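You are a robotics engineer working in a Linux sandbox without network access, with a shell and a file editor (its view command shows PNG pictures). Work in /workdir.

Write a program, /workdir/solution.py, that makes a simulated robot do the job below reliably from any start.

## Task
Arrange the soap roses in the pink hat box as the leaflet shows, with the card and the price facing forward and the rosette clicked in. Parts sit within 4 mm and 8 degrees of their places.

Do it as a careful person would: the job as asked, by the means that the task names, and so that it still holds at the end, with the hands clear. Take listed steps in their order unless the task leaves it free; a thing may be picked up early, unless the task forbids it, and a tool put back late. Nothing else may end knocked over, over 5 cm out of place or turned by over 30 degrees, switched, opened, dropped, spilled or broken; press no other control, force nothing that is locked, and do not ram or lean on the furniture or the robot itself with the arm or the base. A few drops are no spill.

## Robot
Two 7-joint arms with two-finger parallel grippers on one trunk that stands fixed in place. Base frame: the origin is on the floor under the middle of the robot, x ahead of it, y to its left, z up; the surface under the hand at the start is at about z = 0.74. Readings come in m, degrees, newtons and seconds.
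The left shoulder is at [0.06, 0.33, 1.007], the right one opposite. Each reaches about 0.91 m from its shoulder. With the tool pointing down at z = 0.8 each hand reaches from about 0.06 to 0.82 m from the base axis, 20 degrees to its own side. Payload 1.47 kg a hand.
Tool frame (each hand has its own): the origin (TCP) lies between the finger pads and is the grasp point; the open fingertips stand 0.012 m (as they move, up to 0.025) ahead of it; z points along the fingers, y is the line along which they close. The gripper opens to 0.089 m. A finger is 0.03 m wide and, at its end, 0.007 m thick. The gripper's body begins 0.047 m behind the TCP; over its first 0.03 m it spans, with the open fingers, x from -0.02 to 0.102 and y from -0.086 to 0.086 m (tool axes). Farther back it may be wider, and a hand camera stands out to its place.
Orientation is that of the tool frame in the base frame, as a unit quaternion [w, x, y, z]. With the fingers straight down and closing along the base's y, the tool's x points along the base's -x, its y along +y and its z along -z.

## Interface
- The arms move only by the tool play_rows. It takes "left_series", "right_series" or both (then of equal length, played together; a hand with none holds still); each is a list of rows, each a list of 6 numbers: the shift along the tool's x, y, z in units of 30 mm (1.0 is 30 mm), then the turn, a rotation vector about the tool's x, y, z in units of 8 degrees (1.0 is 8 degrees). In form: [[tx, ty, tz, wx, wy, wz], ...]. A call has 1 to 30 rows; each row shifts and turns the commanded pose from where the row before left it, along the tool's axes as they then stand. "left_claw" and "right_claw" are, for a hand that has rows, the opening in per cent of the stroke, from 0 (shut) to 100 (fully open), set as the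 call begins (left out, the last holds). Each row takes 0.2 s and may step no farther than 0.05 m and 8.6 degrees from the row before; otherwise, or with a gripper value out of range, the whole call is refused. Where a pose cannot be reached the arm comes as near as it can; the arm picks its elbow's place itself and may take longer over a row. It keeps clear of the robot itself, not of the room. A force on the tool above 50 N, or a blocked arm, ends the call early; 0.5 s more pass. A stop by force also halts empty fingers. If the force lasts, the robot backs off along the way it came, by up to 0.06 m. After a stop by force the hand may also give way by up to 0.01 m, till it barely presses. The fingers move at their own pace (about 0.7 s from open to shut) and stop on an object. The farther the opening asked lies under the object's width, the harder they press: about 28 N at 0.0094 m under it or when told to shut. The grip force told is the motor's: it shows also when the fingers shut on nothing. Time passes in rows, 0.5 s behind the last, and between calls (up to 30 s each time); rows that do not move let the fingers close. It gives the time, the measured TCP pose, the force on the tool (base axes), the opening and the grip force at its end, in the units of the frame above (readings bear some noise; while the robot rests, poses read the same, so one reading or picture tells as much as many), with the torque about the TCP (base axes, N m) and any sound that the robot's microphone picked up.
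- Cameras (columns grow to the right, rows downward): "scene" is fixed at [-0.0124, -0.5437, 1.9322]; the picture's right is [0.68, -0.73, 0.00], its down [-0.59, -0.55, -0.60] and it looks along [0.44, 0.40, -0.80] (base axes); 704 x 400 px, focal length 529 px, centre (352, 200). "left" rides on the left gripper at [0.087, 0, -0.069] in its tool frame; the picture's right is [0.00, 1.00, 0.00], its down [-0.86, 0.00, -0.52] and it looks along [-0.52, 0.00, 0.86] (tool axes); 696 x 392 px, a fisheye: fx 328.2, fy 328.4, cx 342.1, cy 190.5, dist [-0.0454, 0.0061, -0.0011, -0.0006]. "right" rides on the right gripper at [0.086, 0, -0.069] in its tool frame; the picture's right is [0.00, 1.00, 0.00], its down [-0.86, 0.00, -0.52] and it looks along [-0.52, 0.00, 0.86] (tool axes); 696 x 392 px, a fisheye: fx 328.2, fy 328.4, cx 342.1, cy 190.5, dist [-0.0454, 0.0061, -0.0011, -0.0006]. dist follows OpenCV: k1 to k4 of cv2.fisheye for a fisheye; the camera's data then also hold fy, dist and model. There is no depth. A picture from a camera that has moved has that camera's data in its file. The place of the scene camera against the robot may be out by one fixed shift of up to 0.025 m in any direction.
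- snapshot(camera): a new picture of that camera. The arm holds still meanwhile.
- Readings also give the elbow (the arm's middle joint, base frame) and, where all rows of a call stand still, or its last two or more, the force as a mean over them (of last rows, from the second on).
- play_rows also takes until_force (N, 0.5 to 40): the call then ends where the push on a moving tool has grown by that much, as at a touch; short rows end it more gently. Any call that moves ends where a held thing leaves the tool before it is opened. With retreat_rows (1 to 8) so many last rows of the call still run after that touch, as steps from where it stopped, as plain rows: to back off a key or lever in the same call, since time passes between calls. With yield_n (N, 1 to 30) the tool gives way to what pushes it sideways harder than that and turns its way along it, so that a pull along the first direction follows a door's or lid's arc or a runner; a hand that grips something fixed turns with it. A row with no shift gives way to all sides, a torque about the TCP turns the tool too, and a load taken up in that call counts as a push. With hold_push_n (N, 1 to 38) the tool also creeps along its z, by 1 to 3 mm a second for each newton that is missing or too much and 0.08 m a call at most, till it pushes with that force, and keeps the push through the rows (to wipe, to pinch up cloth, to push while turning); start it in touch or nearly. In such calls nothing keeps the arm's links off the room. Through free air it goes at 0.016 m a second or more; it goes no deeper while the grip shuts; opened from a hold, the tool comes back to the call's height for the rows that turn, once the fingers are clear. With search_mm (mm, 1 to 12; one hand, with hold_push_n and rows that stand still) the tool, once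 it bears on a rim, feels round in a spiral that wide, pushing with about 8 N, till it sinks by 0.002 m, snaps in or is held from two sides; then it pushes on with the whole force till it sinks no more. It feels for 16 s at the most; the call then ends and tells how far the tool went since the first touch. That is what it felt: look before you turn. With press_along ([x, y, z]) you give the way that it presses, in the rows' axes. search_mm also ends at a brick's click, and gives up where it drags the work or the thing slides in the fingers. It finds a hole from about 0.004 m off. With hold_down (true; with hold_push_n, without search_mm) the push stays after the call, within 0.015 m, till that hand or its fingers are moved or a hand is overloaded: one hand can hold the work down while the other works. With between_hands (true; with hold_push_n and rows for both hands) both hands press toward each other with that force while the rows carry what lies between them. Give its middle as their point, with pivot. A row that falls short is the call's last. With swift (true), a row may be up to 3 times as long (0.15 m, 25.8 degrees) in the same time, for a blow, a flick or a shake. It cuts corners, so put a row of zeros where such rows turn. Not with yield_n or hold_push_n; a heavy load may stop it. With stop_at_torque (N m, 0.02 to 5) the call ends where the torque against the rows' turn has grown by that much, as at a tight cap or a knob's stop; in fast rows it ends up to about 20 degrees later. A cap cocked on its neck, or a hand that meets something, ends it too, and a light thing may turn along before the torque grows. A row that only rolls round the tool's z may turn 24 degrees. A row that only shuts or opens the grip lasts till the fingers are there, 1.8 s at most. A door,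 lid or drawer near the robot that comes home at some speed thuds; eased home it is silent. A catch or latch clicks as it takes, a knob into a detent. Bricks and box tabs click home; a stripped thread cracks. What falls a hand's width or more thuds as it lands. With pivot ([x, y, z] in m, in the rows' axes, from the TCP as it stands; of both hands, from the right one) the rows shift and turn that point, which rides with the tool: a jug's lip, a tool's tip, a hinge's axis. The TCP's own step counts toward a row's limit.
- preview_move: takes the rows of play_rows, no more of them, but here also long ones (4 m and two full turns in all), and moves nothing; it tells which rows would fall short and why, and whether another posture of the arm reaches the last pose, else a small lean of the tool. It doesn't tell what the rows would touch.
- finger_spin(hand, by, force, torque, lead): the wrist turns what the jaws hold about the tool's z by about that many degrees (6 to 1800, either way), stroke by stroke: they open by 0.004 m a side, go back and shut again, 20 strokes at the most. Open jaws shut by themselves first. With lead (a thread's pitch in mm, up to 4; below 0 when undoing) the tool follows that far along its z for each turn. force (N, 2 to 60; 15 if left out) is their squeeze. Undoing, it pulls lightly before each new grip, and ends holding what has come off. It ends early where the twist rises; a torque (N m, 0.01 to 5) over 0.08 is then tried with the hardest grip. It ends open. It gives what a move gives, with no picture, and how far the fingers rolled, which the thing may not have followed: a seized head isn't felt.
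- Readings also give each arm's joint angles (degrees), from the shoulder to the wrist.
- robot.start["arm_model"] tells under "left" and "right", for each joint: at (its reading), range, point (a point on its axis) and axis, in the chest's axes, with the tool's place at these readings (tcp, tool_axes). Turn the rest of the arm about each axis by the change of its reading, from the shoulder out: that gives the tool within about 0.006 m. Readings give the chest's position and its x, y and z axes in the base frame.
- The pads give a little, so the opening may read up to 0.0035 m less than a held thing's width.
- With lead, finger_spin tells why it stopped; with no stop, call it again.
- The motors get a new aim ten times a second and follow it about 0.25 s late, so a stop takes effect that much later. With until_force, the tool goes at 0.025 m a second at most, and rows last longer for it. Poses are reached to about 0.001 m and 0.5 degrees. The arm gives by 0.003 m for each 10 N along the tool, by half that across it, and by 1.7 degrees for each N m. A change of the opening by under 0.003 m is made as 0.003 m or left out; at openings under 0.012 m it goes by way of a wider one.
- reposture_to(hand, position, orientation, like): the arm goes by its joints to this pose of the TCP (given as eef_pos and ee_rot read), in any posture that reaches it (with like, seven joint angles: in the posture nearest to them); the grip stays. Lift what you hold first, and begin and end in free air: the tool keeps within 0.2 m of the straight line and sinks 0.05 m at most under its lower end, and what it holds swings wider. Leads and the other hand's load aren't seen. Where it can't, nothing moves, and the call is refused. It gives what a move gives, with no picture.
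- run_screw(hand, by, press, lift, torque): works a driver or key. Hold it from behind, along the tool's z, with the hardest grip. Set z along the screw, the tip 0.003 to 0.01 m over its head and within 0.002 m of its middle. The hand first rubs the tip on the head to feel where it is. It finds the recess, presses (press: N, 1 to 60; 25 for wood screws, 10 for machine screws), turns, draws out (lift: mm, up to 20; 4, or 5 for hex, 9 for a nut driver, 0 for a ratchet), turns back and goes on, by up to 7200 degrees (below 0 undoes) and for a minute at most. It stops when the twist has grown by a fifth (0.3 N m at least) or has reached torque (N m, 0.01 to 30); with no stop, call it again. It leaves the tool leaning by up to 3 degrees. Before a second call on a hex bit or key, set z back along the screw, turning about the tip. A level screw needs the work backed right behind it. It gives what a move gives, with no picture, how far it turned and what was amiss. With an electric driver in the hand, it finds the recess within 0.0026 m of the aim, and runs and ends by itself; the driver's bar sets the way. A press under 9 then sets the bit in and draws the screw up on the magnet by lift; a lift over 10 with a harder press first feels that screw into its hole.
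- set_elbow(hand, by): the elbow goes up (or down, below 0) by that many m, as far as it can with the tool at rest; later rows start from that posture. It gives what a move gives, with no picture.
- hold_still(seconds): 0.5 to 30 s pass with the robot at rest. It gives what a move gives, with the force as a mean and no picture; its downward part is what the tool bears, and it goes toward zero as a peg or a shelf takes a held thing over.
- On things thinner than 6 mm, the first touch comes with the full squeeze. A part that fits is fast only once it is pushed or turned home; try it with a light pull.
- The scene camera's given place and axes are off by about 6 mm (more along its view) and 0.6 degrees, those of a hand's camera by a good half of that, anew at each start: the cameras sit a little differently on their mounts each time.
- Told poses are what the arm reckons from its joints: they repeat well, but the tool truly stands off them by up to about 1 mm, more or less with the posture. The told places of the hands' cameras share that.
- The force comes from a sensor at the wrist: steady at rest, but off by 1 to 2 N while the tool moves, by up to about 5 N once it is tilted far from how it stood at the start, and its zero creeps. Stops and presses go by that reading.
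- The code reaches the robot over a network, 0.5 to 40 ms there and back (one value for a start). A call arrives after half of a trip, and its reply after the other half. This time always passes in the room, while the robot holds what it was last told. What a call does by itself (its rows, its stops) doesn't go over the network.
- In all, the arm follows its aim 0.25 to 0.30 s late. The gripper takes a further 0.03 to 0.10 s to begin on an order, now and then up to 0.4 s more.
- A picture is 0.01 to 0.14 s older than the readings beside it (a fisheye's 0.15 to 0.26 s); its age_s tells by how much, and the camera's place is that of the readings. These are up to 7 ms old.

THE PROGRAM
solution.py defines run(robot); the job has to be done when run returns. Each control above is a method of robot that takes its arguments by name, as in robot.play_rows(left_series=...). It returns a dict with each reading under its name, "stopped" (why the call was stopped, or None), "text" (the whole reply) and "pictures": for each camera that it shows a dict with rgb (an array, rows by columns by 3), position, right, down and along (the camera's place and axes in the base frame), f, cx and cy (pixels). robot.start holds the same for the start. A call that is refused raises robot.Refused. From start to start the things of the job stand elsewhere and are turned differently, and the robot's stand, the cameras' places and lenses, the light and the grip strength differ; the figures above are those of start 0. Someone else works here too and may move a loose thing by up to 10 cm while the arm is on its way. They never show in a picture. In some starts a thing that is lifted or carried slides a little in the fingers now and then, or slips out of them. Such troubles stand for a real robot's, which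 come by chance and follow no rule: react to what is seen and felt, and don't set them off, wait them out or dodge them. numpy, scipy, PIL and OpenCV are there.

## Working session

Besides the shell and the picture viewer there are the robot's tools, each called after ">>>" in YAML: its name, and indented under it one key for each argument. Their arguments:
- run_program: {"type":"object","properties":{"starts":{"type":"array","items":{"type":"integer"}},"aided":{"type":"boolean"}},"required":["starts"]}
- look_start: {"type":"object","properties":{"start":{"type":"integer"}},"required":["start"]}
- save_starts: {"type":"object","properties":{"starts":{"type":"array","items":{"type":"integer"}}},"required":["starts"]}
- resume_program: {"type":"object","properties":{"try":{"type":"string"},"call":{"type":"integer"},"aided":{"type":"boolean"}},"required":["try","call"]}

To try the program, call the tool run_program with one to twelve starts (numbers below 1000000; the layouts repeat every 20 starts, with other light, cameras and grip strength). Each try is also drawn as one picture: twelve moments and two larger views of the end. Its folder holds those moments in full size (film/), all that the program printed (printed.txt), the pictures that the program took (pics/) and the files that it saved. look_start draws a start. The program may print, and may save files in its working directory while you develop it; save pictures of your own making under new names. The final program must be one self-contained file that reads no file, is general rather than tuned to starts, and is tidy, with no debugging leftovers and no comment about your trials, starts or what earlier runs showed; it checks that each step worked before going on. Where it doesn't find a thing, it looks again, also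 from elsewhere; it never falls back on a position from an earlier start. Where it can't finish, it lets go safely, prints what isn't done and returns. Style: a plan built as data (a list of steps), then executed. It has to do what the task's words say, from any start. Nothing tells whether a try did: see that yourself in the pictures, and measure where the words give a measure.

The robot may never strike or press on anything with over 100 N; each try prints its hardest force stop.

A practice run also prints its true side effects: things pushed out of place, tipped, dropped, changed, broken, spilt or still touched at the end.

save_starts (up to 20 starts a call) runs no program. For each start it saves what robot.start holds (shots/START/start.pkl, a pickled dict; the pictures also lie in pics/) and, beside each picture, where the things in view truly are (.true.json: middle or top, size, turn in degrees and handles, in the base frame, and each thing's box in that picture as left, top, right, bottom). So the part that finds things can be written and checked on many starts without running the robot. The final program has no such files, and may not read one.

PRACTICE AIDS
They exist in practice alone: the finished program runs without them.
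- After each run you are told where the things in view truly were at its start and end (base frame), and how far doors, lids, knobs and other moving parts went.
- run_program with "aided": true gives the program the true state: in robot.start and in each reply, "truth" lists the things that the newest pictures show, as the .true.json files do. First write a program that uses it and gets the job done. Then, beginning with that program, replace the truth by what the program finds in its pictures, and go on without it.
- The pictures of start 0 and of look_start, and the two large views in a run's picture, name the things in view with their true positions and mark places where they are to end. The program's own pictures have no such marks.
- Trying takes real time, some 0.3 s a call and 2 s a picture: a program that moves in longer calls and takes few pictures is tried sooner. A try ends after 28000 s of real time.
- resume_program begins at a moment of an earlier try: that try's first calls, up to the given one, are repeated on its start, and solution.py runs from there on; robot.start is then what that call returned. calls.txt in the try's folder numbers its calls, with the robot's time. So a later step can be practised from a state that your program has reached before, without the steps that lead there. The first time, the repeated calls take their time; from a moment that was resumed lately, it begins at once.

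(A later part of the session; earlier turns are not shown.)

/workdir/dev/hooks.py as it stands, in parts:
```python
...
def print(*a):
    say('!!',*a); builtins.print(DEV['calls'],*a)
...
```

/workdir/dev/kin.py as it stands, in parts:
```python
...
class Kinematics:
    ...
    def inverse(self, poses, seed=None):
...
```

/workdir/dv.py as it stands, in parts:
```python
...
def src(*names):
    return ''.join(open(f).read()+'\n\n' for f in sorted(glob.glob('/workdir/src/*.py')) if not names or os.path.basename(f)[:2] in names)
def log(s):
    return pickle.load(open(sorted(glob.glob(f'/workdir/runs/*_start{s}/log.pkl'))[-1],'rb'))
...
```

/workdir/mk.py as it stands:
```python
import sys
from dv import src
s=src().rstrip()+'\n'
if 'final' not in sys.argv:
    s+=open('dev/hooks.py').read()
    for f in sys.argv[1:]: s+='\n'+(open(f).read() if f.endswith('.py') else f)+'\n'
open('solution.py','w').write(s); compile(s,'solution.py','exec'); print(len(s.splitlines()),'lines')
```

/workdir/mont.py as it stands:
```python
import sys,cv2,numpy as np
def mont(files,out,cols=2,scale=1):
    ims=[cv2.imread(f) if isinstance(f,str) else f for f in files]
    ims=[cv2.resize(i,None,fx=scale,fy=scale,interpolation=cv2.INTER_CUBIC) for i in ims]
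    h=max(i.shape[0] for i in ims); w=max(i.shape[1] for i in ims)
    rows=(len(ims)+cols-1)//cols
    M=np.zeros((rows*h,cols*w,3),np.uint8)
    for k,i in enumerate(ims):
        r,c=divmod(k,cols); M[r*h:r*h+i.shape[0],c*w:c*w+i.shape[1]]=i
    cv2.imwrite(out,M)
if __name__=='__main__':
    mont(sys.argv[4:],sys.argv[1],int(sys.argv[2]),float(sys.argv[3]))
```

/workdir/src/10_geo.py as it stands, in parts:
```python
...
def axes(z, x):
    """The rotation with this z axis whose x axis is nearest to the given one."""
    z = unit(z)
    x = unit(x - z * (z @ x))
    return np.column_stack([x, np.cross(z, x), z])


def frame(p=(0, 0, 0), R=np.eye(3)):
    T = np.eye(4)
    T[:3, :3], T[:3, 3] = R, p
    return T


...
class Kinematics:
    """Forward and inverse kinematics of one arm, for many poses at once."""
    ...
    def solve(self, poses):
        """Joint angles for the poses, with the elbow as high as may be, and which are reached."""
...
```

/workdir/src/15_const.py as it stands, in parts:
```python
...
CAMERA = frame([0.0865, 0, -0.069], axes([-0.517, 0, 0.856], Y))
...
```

```bash
cd /workdir; cat src/20_pic.py src/25_fit.py src/32_loose.py src/40_scene.py
```

```text
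# ---------------------------------------------------------------- pictures

def ramp(x, low, high):
    """0 at low, 1 at high, straight in between."""
    return np.clip((x - low) / (high - low), 0, 1)


def band(x, low, high, soft):
    return ramp(x, low - soft, low + soft) * ramp(x, high + soft, high - soft)


# Each takes a pixel's brightness, red and blue (logarithms, the wood's being 0) and gives 0 to 1.
COLOURS = {
    'wood': lambda l, r, b: band(r + 0.5 * b + 0.08 * l, -0.06, 0.15, 0.02) * band(b, -0.3, 0.15, 0.02) * ramp(l, -1.7, -1.4),
    'green': lambda l, r, b: ramp(-r - 0.5 * np.maximum(b, 0), 0.12, 0.42) * ramp(b, 0.3, 0.2),
    'stem': lambda l, r, b: ramp(-r, 0.12, 0.42) * ramp(-b, 0.01, 0.11),
    'foam': lambda l, r, b: ramp(-r, 0.3, 0.45) * band(b, -0.1, 0.2, 0.04),
    'cream': lambda l, r, b: ramp(0.4 * b - r - 0.11 * l, 0.1, 0.16) * band(r, -0.33, 0.04, 0.03) * band(b, -0.1, 0.4, 0.04),
    'pink': lambda l, r, b: ramp(b, 0.2, 0.45) * ramp(r, 0.1, 0.3) * ramp(r - b, 0.45, 0.2),
    'red': lambda l, r, b: ramp(r, 0.35, 0.7) * ramp(r - b, 0.2, 0.45) * ramp(b, 0.0, 0.15),
    'satin': lambda l, r, b: ramp(b, 0.15, 0.4) * ramp(r + b, 0.35, 0.75),
    'paper': lambda l, r, b: ramp(b, 0.08, 0.2) * ramp(r - b, 0.5, 0.3) * ramp(l, -1.3, -1.0),
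    'dark': lambda l, r, b: ramp(l, -0.95, -1.25) * ramp(r + 0.11 * l, 0, -0.06),
    'box': lambda l, r, b: band(r, -0.07, 0.3, 0.05) * band(b, 0.2, 0.48, 0.05),
}


class Camera:
    """What is learnt about a hand's camera: how it sits on its mount and how it shows the wood."""

    def __init__(self):
        self.offset = np.eye(4)
        self.wood = None


class Picture:
    """A fisheye picture with its place, and maps of how well each pixel fits the job's colours."""

    def __init__(self, data, camera, opening):
        self.rgb, self.camera, self.opening = data['rgb'], camera, opening
        self.maps = {}
        told = np.column_stack([data['right'], data['down'], data['along']])
        self.told = frame(data['position'], Rotation.from_matrix(told).as_matrix())
        self.focal, self.centre = np.array([data['f'], data['fy']]), np.array([data['cx'], data['cy']])
        self.lens = np.r_[data['dist'][::-1], 1]
        self.size = np.array(self.rgb.shape[1::-1])

    @property
    def pose(self):
        return self.told @ self.camera.offset

    @property
    def eye(self):
        return self.pose[:3, 3]

    def project(self, points, pose=None):
        pose = self.pose if pose is None else pose
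        v = (points - pose[:3, 3]) @ pose[:3, :3]
        r = np.hypot(v[..., 0], v[..., 1]) + 1e-12
        theta = np.minimum(np.arctan2(r, v[..., 2]), 1.6)
        return v[..., :2] * (theta * np.polyval(self.lens, theta ** 2) / r)[..., None] * self.focal + self.centre

    def rays(self, pixels):
        xy = (np.asarray(pixels, float) - self.centre) / self.focal
        r = theta = norm(xy) + 1e-12
        for _ in range(6):
            theta = r / np.polyval(self.lens, np.minimum(theta, 1.6) ** 2)
        v = np.concatenate([xy * (np.sin(theta) / r)[..., None], np.cos(theta)[..., None]], -1)
        return v @ self.pose[:3, :3].T

    def on_level(self, pixels, z):
        rays = self.rays(pixels)
        return self.eye + rays * ((z - self.eye[2]) / np.minimum(rays[..., 2], -1e-3))[..., None]

    def read(self, image, points):
        """The image's values where the points show; 0 outside of it."""
        pixels = self.project(points).astype(np.float32).reshape(-1, 2)
        count = len(pixels)
        if not count:
            return np.zeros(points.shape[:-1] + image.shape[2:])
        pixels = np.resize(pixels, (-(-count // 500), 500, 2))
        values = cv2.remap(image, pixels, None, cv2.INTER_LINEAR)
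        return values.reshape(-1, *image.shape[2:])[:count].reshape(*points.shape[:-1], *image.shape[2:])

    @cached_property
    def raw_tones(self):
        """Per pixel the logarithms of brightness, red over green and blue over green."""
        r, g, b = np.log(cv2.GaussianBlur(self.rgb.astype(np.float32), (0, 0), 0.8) + 6).transpose(2, 0, 1)
        return np.dstack([np.maximum(np.maximum(r, g), b), r - g, b - g])

    @cached_property
    def tones(self):
        return self.raw_tones - self.camera.wood

    @cached_property
    def seen(self):
        """1 where the pixel shows the room, 0 at the own fingers and the picture's edges."""
        seen = np.zeros(self.rgb.shape[:2], np.float32)
        cv2.circle(seen, tuple(self.centre.astype(int).tolist()), 325, 1.0, -1)
        seen[:3], seen[-32:] = 0, 0
        for block in finger_blocks(self.opening):
            corners = self.project(grid(*block), CAMERA @ self.camera.offset)
            cv2.fillConvexPoly(seen, cv2.convexHull(corners.astype(np.int32)), 0.0)
        return cv2.erode(seen, np.ones((11, 11)))

    @cached_property
    def bare(self):
        """1 where nothing but wood shows."""
        return cv2.GaussianBlur(self.map('wood'), (0, 0), 1.2)

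    def map(self, colour):
        if colour not in self.maps:
            self.maps[colour] = (COLOURS[colour](*self.tones.transpose(2, 0, 1)) * self.seen).astype(np.float32)
        return self.maps[colour]


def learn_wood(camera, pictures):
    """Takes the commonest colour on the table as the camera's reference."""
    table = grid(np.arange(0.25, 0.75, 0.01), np.arange(-0.45, 0.55, 0.01), [TABLE])
    tones = np.concatenate([p.read(p.raw_tones, table) for p in pictures])
    tones = tones[tones[:, 0] > np.log(60)]
    wood = np.median(tones, 0)
    for _ in range(4):
        wood = np.median(tones[norm(tones[:, 1:] - wood[1:]) < 0.12], 0)
    camera.wood = wood.astype(np.float32)
# ---------------------------------------------------------------- fitting shapes to pictures

class Patch:
    """The part of a picture around a point, as a pinhole camera aimed at that point would show it."""

    def __init__(self, picture, centre, half, coats, step):
        self.picture, self.step, self.middle = picture, step, round(half / step)
        self.depth = norm(centre - picture.eye)
        view = frame(picture.eye, axes(centre - picture.eye, picture.pose[:3, 0]))
        self.view = inverse(view)
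        self.points = carry(view, level_grid(self.depth * Z, half, step).swapaxes(0, 1))
        self.shown = [self.shade(coat.colour) for coat in coats]
        self.other = [(1 - shown) * (1 - np.max([self.shade(c) for c in ('dark', *coat.hiding)], 0)) * self.read(picture.seen)
                      for coat, shown in zip(coats, self.shown)]
        self.gain = [shown - other for shown, other in zip(self.shown, self.other)]

    def read(self, image):
        return self.picture.read(image, self.points)

    def shade(self, colour):
        if colour != 'post':
            return self.read(self.picture.map(colour))
        satin, depth = self.shade('satin'), self.read(self.picture.tones)[..., 1:].sum(-1)
        usual = np.percentile(depth[satin > 0.9], 60) if (satin > 0.9).any() else 0
        pale = satin * ramp(depth, 0.93 * usual, 0.8 * usual).astype(np.float32)
        return cv2.morphologyEx(pale, cv2.MORPH_OPEN, disc(0.0015 / self.step))

    def project(self, poses, points):
        v = carry(self.view @ poses, points)
        return v[..., :2] / np.maximum(v[..., 2:], 0.01) * self.depth / self.step + self.middle

    def cover(self, image, poses, bodies):
        """For each pose the image's sum (mm^2) over what the bodies cover."""
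        corners = [self.project(poses, body) for body in bodies]
        every = np.concatenate(corners, 1)
        low = np.clip(every.min(1) - 1, 0, len(image) - 1).astype(int)
        high = np.clip(every.max(1) + 2, low + 1, len(image)).astype(int)
        corners = [np.round((c - low[:, None]) * 16).astype(np.int32) for c in corners]
        sums = np.zeros(len(poses))
        for k, ((left, top), (right, bottom)) in enumerate(zip(low, high)):
            mask = np.zeros((bottom - top, right - left), np.uint8)
            for c in corners:
                cv2.fillConvexPoly(mask, cv2.convexHull(c[k]), 1, shift=4)
            sums[k] = cv2.mean(image[top:bottom, left:right], mask)[0] * cv2.countNonZero(mask)
        return sums * (1000 * self.step) ** 2


def search(score, count, rounds, size=40):
    """The point near the origin with the highest score, by random trials that narrow down."""
    random = np.random.default_rng(0)
    weights = np.log(size // 4 + 0.5) - np.log(np.arange(1, size // 4 + 1))
    weights /= weights.sum()
    mean, covariance = np.zeros(count), np.eye(count)
    for _ in range(rounds):
        steps = random.standard_normal((size // 2, count)) @ np.linalg.cholesky(covariance).T
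        steps = np.r_[steps, -steps]
        best = steps[np.argsort(-score(mean + steps))[:len(weights)]]
        mean = mean + weights @ best
        covariance = 0.5 * covariance + 0.5 * (best.T * weights) @ best + 1e-8 * np.eye(count)
    return mean


def nudges(x):
    T = np.tile(np.eye(4), (len(x), 1, 1))
    T[:, :3, :3], T[:, :3, 3] = Rotation.from_rotvec(x[:, 3:]).as_matrix(), x[:, :3]
    return T


class Sight:
    """A shape and the parts of some pictures where it is expected."""

    def __init__(self, coats, pictures, pose, margin=0.02, step=0.0005):
        self.coats = coats
        corners = np.concatenate([body for coat in coats for body in coat.bodies])
        middle = (corners.min(0) + corners.max(0)) / 2
        half = norm(corners - middle).max() + margin
        self.patches = [Patch(picture, carry(pose, middle), half, coats, step) for picture in pictures]

    def sums(self, layer, poses):
        return np.array([[patch.cover(image, poses, coat.bodies) for coat, image in zip(self.coats, getattr(patch, layer))]
                         for patch in self.patches])

    def score(self, poses):
        return np.array([coat.weight for coat in self.coats]) @ self.sums('gain', poses).sum(0)

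    def fit(self, pose, slack, about=None, rounds=22):
        """The best pose near the given one; slack tells how far it may be off along and about the axes of a frame."""
        about = pose if about is None else about
        free, inner = np.diag(slack)[np.flatnonzero(slack)], inverse(about) @ pose
        x = search(lambda x: self.score(about @ nudges(x @ free) @ inner) - 2 * (x ** 2).sum(1), len(free), rounds)
        return nudged(about, x @ free) @ inner

    def match(self, pose):
        """For each picture and coat, the share of its area in sight that has the right colour."""
        shown, other = self.sums('shown', pose[None])[..., 0], self.sums('other', pose[None])[..., 0]
        return (shown + 2) / (shown + other + 4)
def emptiness(pictures, points):
    """0 to 1: how surely some picture shows the bare table through the points."""
    best = np.zeros(points.shape[:-1], np.float32)
    for picture in pictures:
        sight = points - picture.eye
        behind = picture.eye + sight * ((TABLE - picture.eye[2]) / np.minimum(sight[..., 2:], -1e-3))
        on_table = (behind[..., 0] > 0.2) & (behind[..., 0] < 0.98) & (np.abs(behind[..., 1] + 0.1) < 0.69)
        best = np.maximum(best, picture.read(picture.bare, points) * on_table)
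    return best


def blobs(pictures, colour, z, radius):
    """The middles of round patches of this colour at this height, with their scores."""
    step = 0.004
    points = table_grid(z, step)
    shade = vote(pictures, colour, points)
    score = spread(shade, disc(0.7 * radius / step)) - 0.8 * spread(shade, disc(1.6 * radius / step, 1.25 * radius / step))
    return [(points[cell], score[cell]) for cell in peaks(score, 0.3, 1.2 * radius / step)]


def stem_from(pictures, head):
    """The pose of the lying rose with this head that shows most stem, and how much."""
    trials = grid(np.arange(0, 360, 4.0), [-0.003, 0, 0.003], [0, 1, 2])
    along, kind = heading(trials[:, 0]), trials[:, 2].astype(int)
    across = np.cross(Z, along)
    along = unit(along - np.array([0, 0, 0.25])[kind, None] * Z)
    middle = head + 0.024 * along + trials[:, 1:2] * across + np.array([-0.003, 0.005, -0.003])[kind, None] * Z
    stem = middle[:, None] + np.r_[-0.004, -0.002, 0, 0.002:0.037:0.006][:, None] * along[:, None]
    shade = [vote(pictures, 'stem', stem + side * across[:, None]).mean(1) for side in (0, 0.008, -0.008)]
    score = shade[0] - np.maximum(shade[1], shade[2])
    return frame(middle[score.argmax()], axes(along[score.argmax()], Z)), score.max()


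def find_roses(pictures, colour):
    found = []
    for head, score in blobs(pictures, colour, TABLE + 0.022, 0.019):
        pose, stem = stem_from(pictures, head)
        found.append(Thing('rose', pose, colour, (score + min(stem, 0.6) / 0.6) / 2 * emptiness(pictures, head + ring(0.035, 12)).mean()))
    for head, score in blobs(pictures, colour, TABLE + 0.075, 0.019):
        inside, beside, under = [emptiness(pictures, head + ring(r, 12, z)).mean() for r, z in ((0.01, 0), (0.03, 0), (0.014, -0.036))]
        found.append(Thing('rose', frame(head - 0.026 * Z, axes(-Z, X)), colour, (score + 1 - inside) / 2 * beside * under))
    return found


def find_rosette(pictures):
    found = []
    for middle, score in blobs(pictures, 'satin', TABLE + 0.02, 0.023):
        score *= vote(pictures, 'pink', middle + ring(0.012, 12)).mean() * emptiness(pictures, middle + ring(0.04, 12)).mean()
        found.append(Thing('rosette', frame(middle + 0.022 * Z, axes(X, -Z)), score=score))
    return found


def find_sheets(pictures, kind, z, width):
    """The upright sheets of paper with this width and their middle at this height."""
    step = 0.0025
    points, fronts = table_grid(z, step), heading(np.arange(90, 270, 10.0))
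    shade, cells = vote(pictures, 'paper', points), level_grid(0, width, step)
    scores = []
    for front in fronts:
        ahead, aside = np.abs(cells @ front), np.abs(cells @ np.cross(Z, front)) / width
        scores.append(spread(shade, (ahead < 0.002) & (aside < 0.45))
                      - spread(shade, (np.abs(ahead - 0.01) < 0.003) & (aside < 0.45))
                      - spread(shade, (ahead < 0.002) & (np.abs(aside - 0.72) < 0.15)) / 2)
    best, way = np.max(scores, 0), np.argmax(scores, 0)
    found = []
    for cell in peaks(best, 0.25, 0.02 / step):
        pose = frame(points[cell], axes(-Z, fronts[way[cell]]))
        face = grid([0], np.array([-0.35, 0, 0.35]) * width, [-0.008, 0, 0.008])
        beside = np.r_[face + 0.02 * X, face - 0.02 * X, face - 0.035 * Z]
        score = best[cell] * emptiness(pictures, carry(pose, beside)).mean() ** 2
        found.append(Thing(kind, pose, score=score * vote(pictures, 'paper', carry(pose, face)).mean()))
    return found
# ---------------------------------------------------------------- the bench

CELL, WALL, FAR = 0.006, 0.6, 0.08


class Scene:
    """The known things, and the heights of all the rest on the bench."""

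    def __init__(self):
        self.things = []
        self.floor = table_grid(TABLE, CELL)
        self.set_heights(np.clip(1.8 * (self.floor[..., 0] - 0.76), 0.13, 0.3))

    def forget(self, thing):
        self.things = [other for other in self.things if other is not thing or other.kind == 'box']

    def set_heights(self, heights):
        free = np.arange(68) * CELL >= (heights * (self.floor[..., 0] > 0.25))[..., None]
        self.field = ((ndimage.distance_transform_edt(free) - 0.5) * CELL).astype(np.float32)

    def learn_heights(self, pictures):
        """Carves away what shows bare table; tall things are taken to lean back like the leaflet."""
        solid = emptiness(pictures, self.floor + 0.008 * Z) < 0.7
        for part in [part for thing in self.things for part in thing.solids]:
            solid &= part.distance(self.floor + (part.pose[2, 3] - TABLE) * Z) > 0.014
        solid &= (self.floor[..., 0] > 0.25) & (self.floor[..., 1] < WALL - 0.03)
        solid = ndimage.binary_opening(solid, np.ones((3, 3)))
        labels, count = ndimage.label(solid)
        heights = np.zeros(solid.shape)
        for z in np.arange(0.016, 0.2, 0.008):
            heights[solid] = z
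            solid[solid] = emptiness(pictures, self.floor[solid] + z * Z) < 0.7
        heights = ndimage.grey_closing(np.minimum(heights, 0.11), 5)
        for label in np.unique(labels[solid]):
            if (solid & (labels == label)).sum() > 30:
                behind = np.cumsum(np.maximum.accumulate(labels == label, 0), 0) * CELL
                heights = np.maximum(heights, np.minimum(1.8 * behind, 0.3))
                if behind.any(0).sum() * CELL > 0.3:
                    slope = 1.8 * (behind.max(1, keepdims=True) + CELL)
                    heights = np.where(behind > 0, np.minimum(heights, slope), heights)
        self.set_heights(heights)

    def distance(self, points, ignore=()):
        """How far each point is from everything but the ignored things, as far as that is near."""
        cells = (points - self.floor[0, 0]).T / CELL
        gaps = np.min([ndimage.map_coordinates(self.field, cells, order=1, mode='nearest'),
                       points[:, 2] - TABLE, WALL - points[:, 1]], 0)
        for part in [part for thing in self.things if thing not in ignore for part in thing.solids]:
            near = np.flatnonzero(cdist(points, part.pose[None, :3, 3])[:, 0] < norm(np.array(part.half)) + FAR)
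            gaps[near] = np.minimum(gaps[near], part.distance(points[near]))
        return gaps
```

```bash
cd /workdir; cat src/30_find.py; cat dev/hooks.py; cat fake.py
```

```text
# ---------------------------------------------------------------- finding things

def level_grid(centre, half, step):
    offsets = np.arange(-round(half / step), round(half / step) + 1) * step
    return centre + offsets[:, None, None] * X + offsets[None, :, None] * Y


def table_grid(z, step):
    x, y = np.arange(0.17, 0.95, step), np.arange(-0.62, 0.62, step)
    return x[:, None, None] * X + y[None, :, None] * Y + z * Z


def disc(radius, hollow=-1.0):
    """A round mask; its measures are in cells."""
    n = int(np.ceil(radius))
    r = np.hypot(*np.mgrid[-n:n + 1, -n:n + 1])
    return ((r <= radius) & (r > hollow)).astype(np.uint8)


def spread(image, mask):
    return cv2.filter2D(image.astype(np.float32), -1, mask / mask.sum())


def peaks(score, least, gap):
    """The cells where the score is highest within so many cells, best first."""
    cells = np.argwhere((score >= cv2.dilate(score, disc(gap))) & (score > least))
    kept = []
    for cell in sorted(cells.tolist(), key=lambda c: -score[c[0], c[1]]):
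        if all(np.hypot(cell[0] - k[0], cell[1] - k[1]) > gap for k in kept):
            kept.append(tuple(cell))
    return kept


def vote(pictures, colour, points):
    """How well the points have this colour in the pictures that show them, near and steep views first."""
    total, weights = 0.0, 1e-3
    for picture in pictures:
        sight = picture.eye - points
        weight = (np.maximum(sight[..., 2], 0) * 0.3 / (sight ** 2).sum(-1)) ** 2
        total = total + weight * picture.read(picture.map(colour), points)
        weights = weights + weight * picture.read(picture.seen, points)
    return total / weights


def find_holes(picture, centre, half, colour='green'):
    """The pixels of the middles of the holes in a surface of this colour on the level of centre."""
    step = 0.0005
    points = level_grid(centre, half, step)
    light = picture.read(picture.tones, points)[..., 0].copy()
    surface = picture.read(picture.map(colour), points)
    around = cv2.morphologyEx(light, cv2.MORPH_CLOSE, disc(0.007 / step))
    around = np.minimum(around, spread(light * surface, disc(16, 12)) / (spread(surface, disc(16, 12)) + 1e-3) + 0.08)
    count, labels, stats, middles = cv2.connectedComponentsWithStats((light < around - 0.24).astype(np.uint8))
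    rim = spread(surface, disc(0.0062 / step, 0.0045 / step))
    found = []
    for (_, _, w, h, area), (j, i) in zip(stats[1:], middles[1:]):
        if 130 < area < 360 and area > 0.62 * w * h and max(w, h) < 1.35 * min(w, h) and rim[round(i), round(j)] > 0.8:
            found.append(points[0, 0] + step * (i * X + j * Y))
    return picture.project(np.reshape(found, (-1, 3)))


def pair_holes(picture, pixels, holes, within):
    """Which of the holes show at which of the pixels."""
    if not len(pixels):
        return np.zeros(0, int), pixels
    gaps = norm(np.cross(picture.rays(pixels)[None], (holes - picture.eye)[:, None]))
    near = gaps.min(1) < within
    return np.flatnonzero(near), pixels[gaps.argmin(1)[near]]


def ring_of_holes(spots, holes, pose, within):
    """The level pose near the given one that lays most of the holes on the spots, turned as little as may be."""
    radius, pitch = norm(holes[0]), 360 / len(holes)
    best, most = None, 0
    for a, b in itertools.permutations(spots[:24], 2):
        half = norm(b - a) / 2
        if 0.25 * radius < half < 0.97 * radius:
            centre = (a + b) / 2 + np.cross(Z, unit(b - a)) * np.sqrt(radius ** 2 - half ** 2)
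            swing = wrap(azimuth(a - centre) - azimuth(pose[:3, 0]), pitch)
            trial = frame(centre, turn(Z, azimuth(pose[:3, 0]) + swing))
            hits = ramp(norm(carry(trial, holes)[:, None] - spots[None]).min(1), 0.006, 0.002).sum()
            if hits > most and norm(centre - pose[:3, 3]) < within:
                best, most = trial, hits
    return best, most


def fit_holes(sightings, holes, pose, slack):
    """Refines a pose by the holes' pixels in each picture; slack tells how far it may give in each way."""
    pairs = []
    for within in (0.008, 0.003):
        pairs = [(p, *pair_holes(p, pixels, carry(pose, holes), within)) for p, pixels in sightings]

        def misfit(x):
            placed = carry(nudged(pose, x * slack), holes)
            return np.concatenate([(p.project(placed[k]) - pixels).ravel() for p, k, pixels in pairs] + [0.4 * x])

        pose = nudged(pose, least_squares(misfit, np.zeros(6), loss='soft_l1').x * slack)
    return pose, sum(len(k) for _, k, _ in pairs)


def fit_ring(pictures, holes, pose, slack, within=0.03):
    """The pose of a ring of holes near the given pose and the number of sightings that bear it out."""
    sightings = [(p, find_holes(p, pose[:3, 3], norm(holes[0]) + within + 0.01)) for p in pictures]
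    trials = [ring_of_holes(p.on_level(pixels, pose[2, 3]), holes, pose, within) for p, pixels in sightings]
    best, most = max(trials, key=lambda trial: trial[1])
    return fit_holes(sightings, holes, best, slack) if most > 2.5 else (pose, 0)


def nearest_views(pictures, point, count):
    shown = [p for p in pictures if p.read(p.seen, point + ring(0.02, 6)).mean() > 0.8]
    return sorted(shown, key=lambda p: norm(p.eye - point))[:count]


def box_front(pictures, box):
    """Of the ten ways to lay the ring of holes, the one with the price's pocket and the socket in place."""
    pocket = POCKET + grid([-0.003, 0.003], [-0.01, 0, 0.01, 0.016], [0])
    scores, trials = [], [box @ frame(R=turn(Z, 36 * k)) for k in range(10)]
    for trial in trials:
        socket = carry(trial, SOCKET + np.r_[[0 * Z], ring(0.0065, 6)])
        dips = [np.median(light[1:]) - light[0] for p in pictures if p.read(p.seen, socket).min() > 0.9
                for light in [p.read(p.tones, socket)[:, 0]]]
        scores.append(vote(pictures, 'box', carry(trial, pocket)).mean() + np.mean(np.clip(dips or [0], 0, 0.7)))
    return trials[int(np.argmax(scores))]


def find_box(pictures):
    points = table_grid(FOAM, 0.006)
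    foam = vote(pictures, 'foam', points)
    score = spread(foam, disc(15, 10)) - spread(foam, disc(22, 18))
    for cell in peaks(score, 0.2, 15)[:3]:
        views = nearest_views(pictures, points[cell], 4)
        if views:
            box, count = fit_ring(views, OUTER_HOLES, frame(points[cell]), [0.02, 0.02, 0.001, 0, 0, 0.3], 0.04)
            if count >= 6:
                return box_front(views, box)
    return None


def find_riser(pictures, box):
    points = table_grid(TABLE + RISER_HEIGHT + 0.004, 0.004)
    foam = vote(pictures, 'foam', points)
    score = spread(foam, disc(12, 4)) - spread(foam, disc(18, 15))
    score[norm((points - box[:3, 3])[..., :2]) < BOX_RADIUS + 0.03] = 0
    spots = [(points[cell], 0.03) for cell in peaks(score, 0.3, 12)[:3]] + [(carry(box, (RISER_HEIGHT + 0.006) * Z), 0.07)]
    for spot, within in spots:
        views = nearest_views(pictures, spot, 4)
        if views:
            riser, count = fit_ring(views, INNER_HOLES, frame(spot), [0.02, 0.02, 0.01, 0.05, 0.05, 0.3], within)
            if count >= 4:
                return riser
    return None


def calibrate(camera, pictures, box):
    """Learns how a camera sits on its mount from the box's holes; gives the misfit that is left, in pixels."""
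    sightings = [(p, find_holes(p, box[:3, 3], 0.1)) for p in pictures]
    slack = np.r_[0.02, 0.02, 0.001, 0, 0, 0.2, [0.004] * 3, [0.007] * 3]
    x = np.zeros(12)
    for within in (0.015, 0.004):
        holes = carry(nudged(box, x * slack), OUTER_HOLES)
        pairs = [(p, *pair_holes(p, pixels, holes, within)) for p, pixels in sightings]

        def misfit(x):
            placed, offset = carry(nudged(box, x * slack), OUTER_HOLES), nudged(np.eye(4), (x * slack)[6:])
            return np.concatenate([(p.project(placed[k], p.told @ offset) - pixels).ravel()
                                   for p, k, pixels in pairs] + [x])

        x = least_squares(misfit, x, loss='soft_l1').x
        camera.offset = nudged(np.eye(4), (x * slack)[6:])
    return np.std(misfit(x)[:-12]) if sum(len(k) >= 5 for _, k, _ in pairs) >= 4 else np.inf

# ================= dev hooks
import time, pickle, traceback, builtins, json
_tl=open('truth.txt','w')
np.set_printoptions(precision=4,suppress=True,linewidth=220)
DEV=dict(n=0,calls=0,t=0,t0=time.time(),truth=[],rt=0.0,job=None,pics=[],first=0)
_log=open('log.txt','w')
def say(*a):
    builtins.print('[%d %.0fs %.0fr]'%(DEV['calls'],DEV['t'],time.time()-DEV['t0']),*a,file=_log,flush=True)
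def print(*a):
    say('!!',*a); builtins.print(DEV['calls'],*a)
class Spy:
    def __init__(s,r): s.r=r; s.start=r.start; s.Refused=r.Refused
    def __getattr__(s,k):
        def f(**a):
            t0=time.time()
            try: r=getattr(s.r,k)(**a)
            except s.Refused as e: say('REFUSED',k,str(e)[:100],{q:np.round(v,3).tolist() if q!='hand' else v for q,v in a.items() if 'series' not in q},DEV.get(a.get('hand'))); raise
            finally: DEV['calls']+=1; DEV['rt']+=time.time()-t0
            DEV['t']=r.get('t',DEV['t'])
            for h in ('left','right'): DEV[h]=r.get(h+'_joint angles',DEV.get(h))
            if r.get('truth'): DEV['truth']=r['truth']; _tl.write(json.dumps([DEV['calls'],DEV['t'],r['truth']],default=list)+'\n'); _tl.flush()
            if r.get('stopped') or r.get('heard'): say('  stop:',k,r.get('stopped'),r.get('heard'),r.get('left_wrist_force'),r.get('right_wrist_force'))
            return r
        return f
def _wrap(cls,name,after=None,before=None):
    f=getattr(cls,name)
    def g(s,*a,**k):
        if before: before(s,*a,**k)
        r=f(s,*a,**k)
        if after: after(s,r,*a,**k)
        return r
    setattr(cls,name,g)
def _overlay(S,pose):
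    out=[]
    for p in S.patches:
        im=np.ascontiguousarray(p.picture.read(p.picture.rgb,p.points)[:,:,::-1]); g=np.clip(p.gain[0]*127+128,0,255).astype(np.uint8); two=[]
        for im in (np.clip(im*1.3,0,255).astype(np.uint8),cv2.cvtColor(g,cv2.COLOR_GRAY2BGR)):
            for coat,col in list(zip(S.coats,((255,255,0),(0,255,255),(255,0,0))))[::-1]:
                for b in coat.bodies: cv2.polylines(im,[cv2.convexHull(np.round(p.project(pose[None],b)[0]*16).astype(np.int32))],True,col,1,cv2.LINE_AA,4)
            two.append(im)
        out.append(np.vstack(two))
    return np.hstack(out)
def _err(p):
    if not DEV['truth']: return ''
    t=min(DEV['truth'],key=lambda t:norm(np.array(t['centre'])-p)); return 'true-est %s %s'%(t['name'],((np.array(t['centre'])-p)*1000).round(1))
def _fit(s,r,pose,slack,about=None,rounds=22):
    if rounds<20: return
    d=inverse(pose)@r; DEV['n']+=1; name='fit_%04d_%d.jpg'%(DEV['calls'],DEV['n'])
    say('  fit',name,s.coats[-1].colour,'at',r[:3,3],'moved',(d[:3,3]*1000).round(1),np.degrees(Rotation.from_matrix(d[:3,:3]).as_rotvec()).round(1),'match',s.match(r).T.round(2).tolist(),_err(r[:3,3]))
    cv2.imwrite(name,_overlay(s,r))
    if DEV.get('keep'): pickle.dump(dict(pics=[_pic(p.picture) for p in s.patches],pose=r,start=pose,colours=[c.colour for c in s.coats]),open(name[:-4]+'.pkl','wb'))
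def _pic(p):
    q=object.__new__(Picture); d={k:v for k,v in p.__dict__.items() if k in ('opening','told','focal','centre','lens','size')}
    return dict(d,png=cv2.imencode('.png',p.rgb)[1],offset=p.camera.offset,wood=p.camera.wood)
_wrap(Sight,'fit',_fit)
def _slide(s,r,target,guard=None,pace=1):
    if r>0.002 or pace<.01: say('  slide',s.name,guard,'to',target[:3,3],'short %.1f'%(r*1000),'ang %.1f'%apart(s.pose,target))
_wrap(Arm,'slide',_slide)
_wrap(Arm,'claw',lambda s,r,w: abs(s.width-w)>.0006 and say('  claw',s.name,w,s.width))
def _swing(s,r,goal,pose=None):
    if np.abs(s.q-goal).max()>.4: say('  swing off',np.degrees(s.q-goal).round())
_wrap(Arm,'swing',_swing)
_wrap(Job,'plan_transfer',lambda s,r,place,things: say('PLAN',place.kind,place.colour,place.pose[:2,3],r and (r.thing.at,'up' if r.thing.upright else 'lying',r.arm.name,r.grip.part,r.grip.opened,round(r.cost,1))))
_wrap(Job,'measure_box',lambda s,r,*a,**k: say('  box',r[1:],((r[0][:3,3]-s.box.at)*1000).round(1),'%.2f'%wrap(azimuth(r[0][:3,0])-azimuth(s.box.pose[:3,0]))))
_wrap(Job,'take_stock',lambda s,r,*a,**k: say('STOCK',*['\n   %s %s %.2f %s'%(t.name,t.at.round(3),t.score,'^'*bool(t.upright)) for t in s.scene.things if not t.place]))
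_wrap(Job,'track_box',lambda s,r,*a,**k: say('  TRACK',r,s.box.at,'%.1f'%azimuth(s.box.pose[:3,0])))
_wrap(Job,'shows',lambda s,r,t,p: (not r or t.kind!='rose') and say('  shows',t.name,len(p),r,t.at))
_wrap(Job,'set_down',None,lambda s,arm: say('SETDOWN',arm.name,arm.load.name))
_cal=calibrate
def calibrate(*a):
    r=_cal(*a); say('CAL %.2f'%r,a[0].offset[:3,3]*1000); return r
_run=run
def run(robot):
    try: _run(Spy(robot))
    except Exception: print(traceback.format_exc())
    print('end: sim %.0f s, real %.0f s, of it robot %.0f s'%(DEV['t'],time.time()-DEV['t0'],DEV['rt']))
"""Offline kinematic dry run of the planner on logged surveys."""
from dv import *
import sys,time,traceback
exec(src())
class Fake:
    class Refused(Exception): pass
    def __init__(s,start):
        s.start=start; s.st={k:v for k,v in start.items() if k.startswith(('left_','right_'))}; s.n=0; s.swings=0
        s.K={h:Kinematics(start['arm_model'][h],np.array(start['chest position'])) for h in ('left','right')}
    def T(s,h):
        w,*v=s.st[h+'_ee_rot']; return frame(s.st[h+'_eef_pos'],Rotation.from_quat([*v,w]).as_matrix())
    def put(s,h,T,q):
        x,y,z,w=Rotation.from_matrix(T[:3,:3]).as_quat(); s.st.update({h+'_eef_pos':T[:3,3],h+'_ee_rot':[w,x,y,z],h+'_joint angles':np.degrees(q)})
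    def reply(s): s.n+=1; return dict(s.st,stopped=None,heard='snap')
    def reposture_to(s,hand,position,orientation,like):
        w,*v=orientation; s.put(hand,frame(position,Rotation.from_quat([*v,w]).as_matrix()),np.radians(like)); s.swings+=1; return s.reply()
    def hold_still(s,seconds): return s.reply()
    def play_rows(s,**a):
        for h in ('left','right'):
            if h+'_series' in a:
                T=s.T(h); q=np.radians(s.st[h+'_joint angles']); assert len(a[h+'_series'])<=30
                for r in np.array(a[h+'_series'],float):
                    T=nudged(T,np.r_[r[:3]*.03,np.radians(r[3:]*8)]); qq,ok=s.K[h].follow(T[None],q[None],steps=8); q=qq[0]
                if not ok[0]: print('   row falls short',h,T[:3,3],np.degrees(q).round())
                s.put(h,T,q)
                if h+'_claw' in a:
                    w=a[h+'_claw']/100*STROKE; s.st[h+'_grip_width']=s.felt if s.felt and w<s.felt else w
        return s.reply()
    felt=0
def setup(s):
    L,P,box,ris=calibrated(s,globals(),('survey',))
    robot=Fake(L['start']); job=Job(robot,[st.place for st in PLAN if st.place])
    job.box=Thing('box',box); job.scene.things=[job.box]; job.take_stock(P); job.scene.learn_heights(P)
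    return robot,job,P
def dry(s,verbose=False):
    robot,job,P=setup(s); t0=time.time()
    Arm.look=lambda self:(robot.reply(),robot.reply())
    job.measure_box=lambda *a:(job.box.pose,0,0)
    job.locate=job.orient=job.align=job.verify=job.track_box=lambda *a,**k:5
    co=job.close_on
    def close_on(arm,thing,grip,*a,**k):
        robot.felt=np.mean(grip.feels)
        try: return co(arm,thing,grip,*a,**k)
        finally: robot.felt=0
    job.close_on=close_on
    pt=job.plan_transfer; out=[]
    def plan_transfer(place,things):
        r=pt(place,things)
        out.append('NONE' if r is None else '%s%s%s:%.1f'%(r.arm.name[0],r.grip.part[0].upper(),'D'*(r.grip.sits is None and not r.thing.upright)+'T'*(r.grip.sits is not None and r.grip.opened>.03),r.cost)); return r
    job.plan_transfer=plan_transfer
    job.finish()
    if abs(wrap(180-azimuth(job.box.pose[:3,0])))>40 and 'turn' not in sys.argv: job.move_box(frame(job.box.at,turn(Z,180)))
    for st in PLAN[1:]:
        try: st.action(job,*[st.place] if st.place else [])
        except Mishap as e:
            print('  ',s,st.name,e,[ (t.at.round(2),t.pose[:3,2].round(1)) for t in job.scene.things if st.place and not t.place and (t.kind,t.colour)==(st.place.kind,st.place.colour)][:2])
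            for arm in job.arms:
                if arm.load: job.scene.things.remove(arm.load); arm.load=None
                robot.put(arm.name,arm.rest,arm.kinematics.solve(arm.rest)[0][0]); arm.read(robot.reply()); arm.aim=arm.pose
    print(s,' '.join(out),'calls',robot.n,'swings',robot.swings,'%.0fs'%(time.time()-t0),flush=True)
    return job
if __name__=='__main__':
    for s in map(int,filter(str.isdigit,sys.argv[1:])): dry(s)
```

```bash
cd /workdir; cat > t1.py <<'E'
from dv import *
exec(src())
for s in (20,25,31):
    L=log(s); st=L['start']
    for h,side in (('left',1),('right',-1)):
        K=Kinematics(st['arm_model'][h],np.array(st['chest position']))
        out=[]
        for x,y,back in [(0.43,0.40,0.25),(0.45,0.40,0.3),(0.47,0.40,0.35),(0.47,0.42,0.3),(0.46,.42,.25),(0.41, 0.12, 0.18),(0.43,0.12,0.22),(0.43,0.10,0.22),(0.58, 0.46, 0), (0.77, 0.40, 0), (0.75, 0.13, 0), (0.57, 0.18, 0)]:
            q,ok=K.solve(frame([x, y * side, 1.09], axes(-Z - back * X, -Y)) @ inverse(CAMERA))
            out.append('%d%s'%(np.degrees(q[0,3]),'' if ok[0] else '!'))
        print(s,h,out)
E
python t1.py
```

```text
20 left ['150!', '147', '145', '146', '150', '148', '145', '143', '138', '100', '96', '138']
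20 right ['150!', '147', '145', '146', '147', '148', '145', '142', '138', '100', '96', '138']
25 left ['150!', '147', '145', '146', '150', '148', '145', '142', '138', '100', '96', '138']
25 right ['150!', '147', '145', '146', '150', '148', '145', '143', '138', '100', '96', '138']
31 left ['150!', '147', '145', '146', '150', '148', '145', '142', '138', '100', '96', '138']
31 right ['150!', '147', '145', '146', '150', '148', '145', '142', '138', '100', '96', '138']
```

```bash
cd /workdir; sed -i 's/SURVEY = \[(0.43, 0.40, 0.25), \(.*\), (0.41, 0.12, 0.18)\]/SURVEY = [(0.47, 0.41, 0.34), \1, (0.43, 0.11, 0.22)]/' src/70_job.py; grep -n "^SURVEY" src/70_job.py; python mk.py "DEV['keep']=1"; cat lg.sh tr.py
```

```text
4:SURVEY = [(0.47, 0.41, 0.34), (0.58, 0.46, 0), (0.77, 0.40, 0), (0.75, 0.13, 0), (0.57, 0.18, 0), (0.43, 0.11, 0.22)]
1907 lines
#!/bin/bash
# lg.sh run start [from] [to]
grep -v "^   [a-z]" runs/$1_start$2/log.txt | awk -v a=${3:-0} -v b=${4:-99999} '{n=substr($1,2)+0; if ($1 !~ /^\[/ || (n>=a && n<=b)) print}' | sed -e 's/stopped in row [0-9]* (\([a-z]*\) hand): the force on the tool changed.*got/touch/' -e 's/np.float64//g; s/array//g; s/  */ /g' | cut -c1-250
import json,sys,glob,collections,numpy as np
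def T(run): return [json.loads(l) for l in open(f'runs/{run}/truth.txt')]
if __name__=='__main__':
    for f in sorted(glob.glob('runs/02[01]_*')):
        L=T(f[5:]); h=collections.defaultdict(list)
        for n,t,tr in L:
            for k in tr:
                if 'rose' in k['name'] and k.get('tilt',0)<20 and k['centre'][2]<.87:
                    key=(round(k['centre'][2],3),); h[key].append((k.get('tilt',0),round(k['centre'][0],2),round(k['centre'][1],2)))
        print(f[5:],{k[0]:dict(collections.Counter(x[0] for x in set(v))) for k,v in sorted(h.items()) if len(v)>8})
```

>>> run_program:
  starts: [52,53,54,56]
  aided: true

```text
start 52: the program ran to its end; ended at 1654 s after 1136 calls; force stops 0; side effects: none; picture: runs/023_start52/film.png
truly, at the start (base frame, m): pink hat box middle [0.612, 0.08, 0.781], turned 94.0 degrees; green foam riser middle [0.388, -0.256, 0.769], turned 78.0 degrees; pink soap rose middle [0.795, -0.223, 0.759], turned -51.0 degrees; cream soap rose middle [0.5, 0.325, 0.789], turned -90.0 degrees; pink soap rose middle [0.699, 0.324, 0.789], turned -90.0 degrees; cream soap rose middle [0.385, 0.44, 0.759], turned -146.0 degrees; pink soap rose middle [0.423, 0.051, 0.759], turned -142.0 degrees; cream soap rose middle [0.778, 0.357, 0.759], turned 137.0 degrees; pink soap rose middle [0.739, 0.488, 0.759], turned 29.0 degrees; cream soap rose middle [0.632, 0.256, 0.789], turned -90.0 degrees; pink soap rose middle [0.349, -0.125, 0.759], turned -101.0 degrees; cream soap rose middle [0.646, 0.508, 0.759], turned 71.0 degrees; red soap rose middle [0.283, 0.255, 0.759], turned 41.0 degrees; red soap rose middle [0.403, 0.197, 0.759], turned 149.0 degrees; red soap rose middle [0.566,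 0.257, 0.789], turned -90.0 degrees; red soap rose middle [0.507, 0.469, 0.759], turned -13.0 degrees
truly, at the end (base frame, m): pink hat box middle [0.596, 0.081, 0.781], turned -88.0 degrees; green foam riser middle [0.603, 0.08, 0.839], turned 128.0 degrees; pink soap rose middle [0.773, -0.267, 0.753], turned 133.0 degrees; cream soap rose middle [0.623, 0.158, 0.827], turned -118.0 degrees; pink soap rose middle [0.667, 0.128, 0.827], turned -118.0 degrees; cream soap rose middle [0.537, 0.122, 0.827], turned 106.0 degrees; pink soap rose middle [0.666, 0.036, 0.827], turned 93.0 degrees; cream soap rose middle [0.631, 0.006, 0.827], turned 124.0 degrees; pink soap rose middle [0.739, 0.488, 0.759], turned 29.0 degrees; cream soap rose middle [0.683, 0.082, 0.827], turned -118.0 degrees; pink soap rose middle [0.574, 0.157, 0.827], turned 134.0 degrees; cream soap rose middle [0.543, 0.035, 0.827], turned -58.0 degrees; red soap rose middle [0.587, 0.117, 0.861], turned -142.0 degrees; red soap rose middle [0.635, 0.055, 0.861], turned 38.0 degrees; red soap rose middle [0.637, 0.102, 0.861], turned -153.0 degrees; red soap rose middle [0.59, 0.042, 0.861], turned 113.0 degrees
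463 pink rose in outer hole 3: the fingers missed the pink rose
565 cream rose in outer hole 2: the left hand has no room to look
593 pink rose in outer hole 1: the right hand has no room to grip the pink rose
640 pink rose in outer hole 3: the right hand has no room to grip the pink rose
686 pink rose in outer hole 1: the right hand has no room to grip the pink rose
732 pink rose in outer hole 3: the right hand has no room to grip the pink rose
778 pink rose in outer hole 1: the right hand has no room to grip the pink rose
824 pink rose in outer hole 3: the right hand has no room to grip the pink rose
870 pink rose in outer hole 1: the right hand has no room to grip the pink rose
1136 not done: pink rose in outer hole 3
1136 not done: pink rose in outer hole 1
1136 end: sim 1654 s, real 1658 s, of it robot 1533 s

start 53: the program ran to its end; ended at 1362 s after 902 calls; force stops 0; side effects: none; picture: runs/023_start53/film.png
truly, at the start (base frame, m): pink hat box middle [0.61, 0.021, 0.781], turned -99.0 degrees; green foam riser middle [0.568, -0.173, 0.777], turned -90.0 degrees; pink soap rose middle [0.311, -0.133, 0.759], turned 105.0 degrees; cream soap rose middle [0.427, 0.1, 0.759], turned 125.0 degrees; pink soap rose middle [0.773, 0.456, 0.759], turned -74.0 degrees; cream soap rose middle [0.5, 0.342, 0.789], turned -90.0 degrees; pink soap rose middle [0.389, 0.443, 0.759], turned -62.0 degrees; cream soap rose middle [0.789, 0.274, 0.759], turned 149.0 degrees; pink soap rose middle [0.785, 0.369, 0.759], turned -165.0 degrees; cream soap rose middle [0.365, 0.186, 0.759], turned -86.0 degrees; pink soap rose middle [0.773, -0.341, 0.759], turned 91.0 degrees; cream soap rose middle [0.633, 0.342, 0.789], turned -90.0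 degrees; red soap rose middle [0.6, 0.473, 0.759], turned -133.0 degrees; red soap rose middle [0.565, 0.341, 0.789], turned -90.0 degrees; red soap rose middle [0.566, 0.208, 0.789], turned -90.0 degrees; red soap rose middle [0.701, 0.208, 0.789], turned -90.0 degrees
truly, at the end (base frame, m): pink hat box middle [0.601, 0.026, 0.781], turned -97.0 degrees; green foam riser middle [0.608, 0.025, 0.839], turned -97.0 degrees; pink soap rose middle [0.678, 0.065, 0.827], turned -175.0 degrees; cream soap rose middle [0.623, -0.054, 0.827], turned -7.0 degrees; pink soap rose middle [0.573, -0.048, 0.827], turned 48.0 degrees; cream soap rose middle [0.642, 0.098, 0.827], turned -152.0 degrees; pink soap rose middle [0.529, 0.036, 0.827], turned 17.0 degrees; cream soap rose middle [0.541, -0.011, 0.827], turned 55.0 degrees; pink soap rose middle [0.665, -0.031, 0.827], turned -115.0 degrees; cream soap rose middle [0.549, 0.081, 0.827], turned 53.0 degrees; pink soap rose middle [0.592, 0.104, 0.827], turned 173.0 degrees; cream soap rose middle [0.688, 0.015, 0.827], turned -67.0 degrees; red soap rose middle [0.567, 0.03, 0.861], turned 41.0 degrees; red soap rose middle [0.6, 0.066, 0.861], turned -145.0 degrees; red soap rose middle [0.645, 0.041, 0.861], turned -91.0 degrees; red soap rose middle [0.64, -0.001, 0.861], turned -56.0 degrees
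120 rosette in its socket: the left hand has no room to look
170 rosette in its socket: the rosette is not where it was expected
902 end: sim 1362 s, real 1409 s, of it robot 1313 s

start 54: the program ran to its end; ended at 2196 s after 1549 calls; force stops 0; side effects: none; picture: runs/023_start54/film.png
truly, at the start (base frame, m): pink hat box middle [0.623, 0.018, 0.781], turned -93.0 degrees; green foam riser middle [0.498, -0.162, 0.777], turned -89.0 degrees; pink soap rose middle [0.694, -0.137, 0.789], turned -89.0 degrees; cream soap rose middle [0.393, 0.217, 0.759], turned -113.0 degrees; pink soap rose middle [0.699, 0.274, 0.789], turned -90.0 degrees; cream soap rose middle [0.411, 0.382, 0.759], turned 42.0 degrees; pink soap rose middle [0.5, 0.208, 0.789], turned -90.0 degrees; cream soap rose middle [0.292, 0.211, 0.759], turned -128.0 degrees; pink soap rose middle [0.682, 0.453, 0.759], turned -6.0 degrees; cream soap rose middle [0.632, 0.206, 0.789], turned -90.0 degrees; pink soap rose middle [0.704, -0.37, 0.759], turned 84.0 degrees; cream soap rose middle [0.789, 0.415, 0.759], turned 161.0 degrees; red soap rose middle [0.591, 0.448, 0.759], turned 170.0 degrees; red soap rose middle [0.421, 0.033, 0.759], turned 52.0 degrees; red soap rose middle [0.514, 0.454, 0.759], turned 21.0 degrees; red soap rose middle [0.775, 0.315, 0.759], turned 78.0 degrees
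truly, at the end (base frame, m): pink hat box middle [0.616, 0.084, 0.781], turned -98.0 degrees; green foam riser middle [0.623, 0.083, 0.839], turned -96.0 degrees; pink soap rose middle [0.693, 0.121, 0.827], turned -52.0 degrees; cream soap rose middle [0.658, 0.155, 0.827], turned 172.0 degrees; pink soap rose middle [0.607, 0.158, 0.827], turned -105.0 degrees; cream soap rose middle [0.551, 0.046, 0.827], turned 143.0 degrees; pink soap rose middle [0.727, -0.011, 0.781], turned -37.0 degrees; cream soap rose middle [0.566, 0.14, 0.827], turned 133.0 degrees; pink soap rose middle [0.587, 0.011, 0.827], turned -110.0 degrees; cream soap rose middle [0.711, -0.087, 0.756], turned -137.0 degrees; pink soap rose middle [0.543, 0.094, 0.827], turned 52.0 degrees; cream soap rose middle [0.703, 0.072, 0.827], turned 172.0 degrees; red soap rose middle [0.606, 0.045, 0.861], turned 102.0 degrees; red soap rose middle [0.658, 0.104, 0.861], turned 20.0 degrees; red soap rose middle [0.582, 0.088, 0.861], turned 89.0 degrees; red soap rose middle [0.652, 0.053, 0.861], turned 175.0 degrees
281 cream rose in outer hole 6: the cream rose is not in its place
390 pink rose in outer hole 5: the pink rose is not in its place
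502 cream rose in outer hole 4: the right arm found no free way
565 pink rose in outer hole 3: the pink rose is not where it was expected
616 cream rose in outer hole 2: the fingers met something at the cream rose
669 pink rose in outer hole 1: the pink rose slipped out of the fingers
717 cream rose in outer hole 6: the fingers met something at the cream rose
769 pink rose in outer hole 5: the fingers met something at the pink rose
820 cream rose in outer hole 4: the fingers met something at the cream rose
1040 pink rose in outer hole 5: the pink rose is not where it was expected
1091 cream rose in outer hole 4: the fingers met something at the cream rose
1137 pink rose in outer hole 5: the pink rose is not where it was expected
1188 cream rose in outer hole 4: the fingers met something at the cream rose
1357 red rose in inner hole 5: the right hand has no room to put the red rose in
1433 red rose in inner hole 5: the fingers missed the red rose
1549 not done: pink rose in outer hole 5
1549 not done: cream rose in outer hole 4
1549 end: sim 2196 s, real 2274 s, of it robot 2097 s

start 56: the program ran to its end; ended at 1537 s after 1013 calls; force stops 0; side effects: none; picture: runs/023_start56/film.png
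truly, at the start (base frame, m): pink hat box middle [0.634, 0.012, 0.781], turned -91.0 degrees; green foam riser middle [0.585, -0.192, 0.777], turned -90.0 degrees; pink soap rose middle [0.317, -0.175, 0.759], turned 19.0 degrees; cream soap rose middle [0.499, 0.275, 0.789], turned -90.0 degrees; pink soap rose middle [0.856, 0.295, 0.759], turned 102.0 degrees; cream soap rose middle [0.5, 0.342, 0.789], turned -90.0 degrees; pink soap rose middle [0.412, 0.144, 0.759], turned -90.0 degrees; cream soap rose middle [0.632, 0.274, 0.789], turned -90.0 degrees; pink soap rose middle [0.584, 0.452, 0.759], turned -141.0 degrees; cream soap rose middle [0.691, 0.438, 0.759], turned 141.0 degrees; pink soap rose middle [0.805, -0.363, 0.759], turned -99.0 degrees; cream soap rose middle [0.489, 0.469, 0.759], turned 81.0 degrees; red soap rose middle [0.368, 0.335, 0.759], turned 107.0 degrees; red soap rose middle [0.391, 0.217, 0.759], turned -99.0 degrees; red soap rose middle [0.382, 0.025, 0.759], turned 92.0 degrees; red soap rose middle [0.701, 0.208, 0.789], turned -90.0 degrees
truly, at the end (base frame, m): pink hat box middle [0.63, 0.014, 0.781], turned -91.0 degrees; green foam riser middle [0.636, 0.014, 0.839], turned -91.0 degrees; pink soap rose middle [0.7, -0.035, 0.827], turned 114.0 degrees; cream soap rose middle [0.664, 0.09, 0.827], turned -61.0 degrees; pink soap rose middle [0.562, 0.015, 0.827], turned 74.0 degrees; cream soap rose middle [0.659, -0.058, 0.827], turned 115.0 degrees; pink soap rose middle [0.702, 0.061, 0.827], turned -25.0 degrees; cream soap rose middle [0.718, 0.013, 0.827], turned -70.0 degrees; pink soap rose middle [0.61, -0.058, 0.827], turned -49.0 degrees; pink soap rose middle [0.613, 0.091, 0.827], turned 105.0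 degrees; cream soap rose middle [0.572, -0.033, 0.827], turned 11.0 degrees; red soap rose middle [0.622, -0.025, 0.861], turned 83.0 degrees; red soap rose middle [0.623, 0.053, 0.861], turned -111.0 degrees; red soap rose middle [0.679, -0.019, 0.841], turned -171.0 degrees; red soap rose middle [0.669, 0.039, 0.861], turned -96.0 degrees; red soap rose middle [0.595, 0.013, 0.861], turned 47.0 degrees
100 rosette in its socket: no hand can bring it there
861 card in the tube: the card is not in its place
913 card in the tube: the card is not where it was expected
962 card in the tube: the card is not where it was expected
1011 card in the tube: the card is not where it was expected
1013 not done: card in the tube
1013 end: sim 1537 s, real 1547 s, of it robot 1444 s
```

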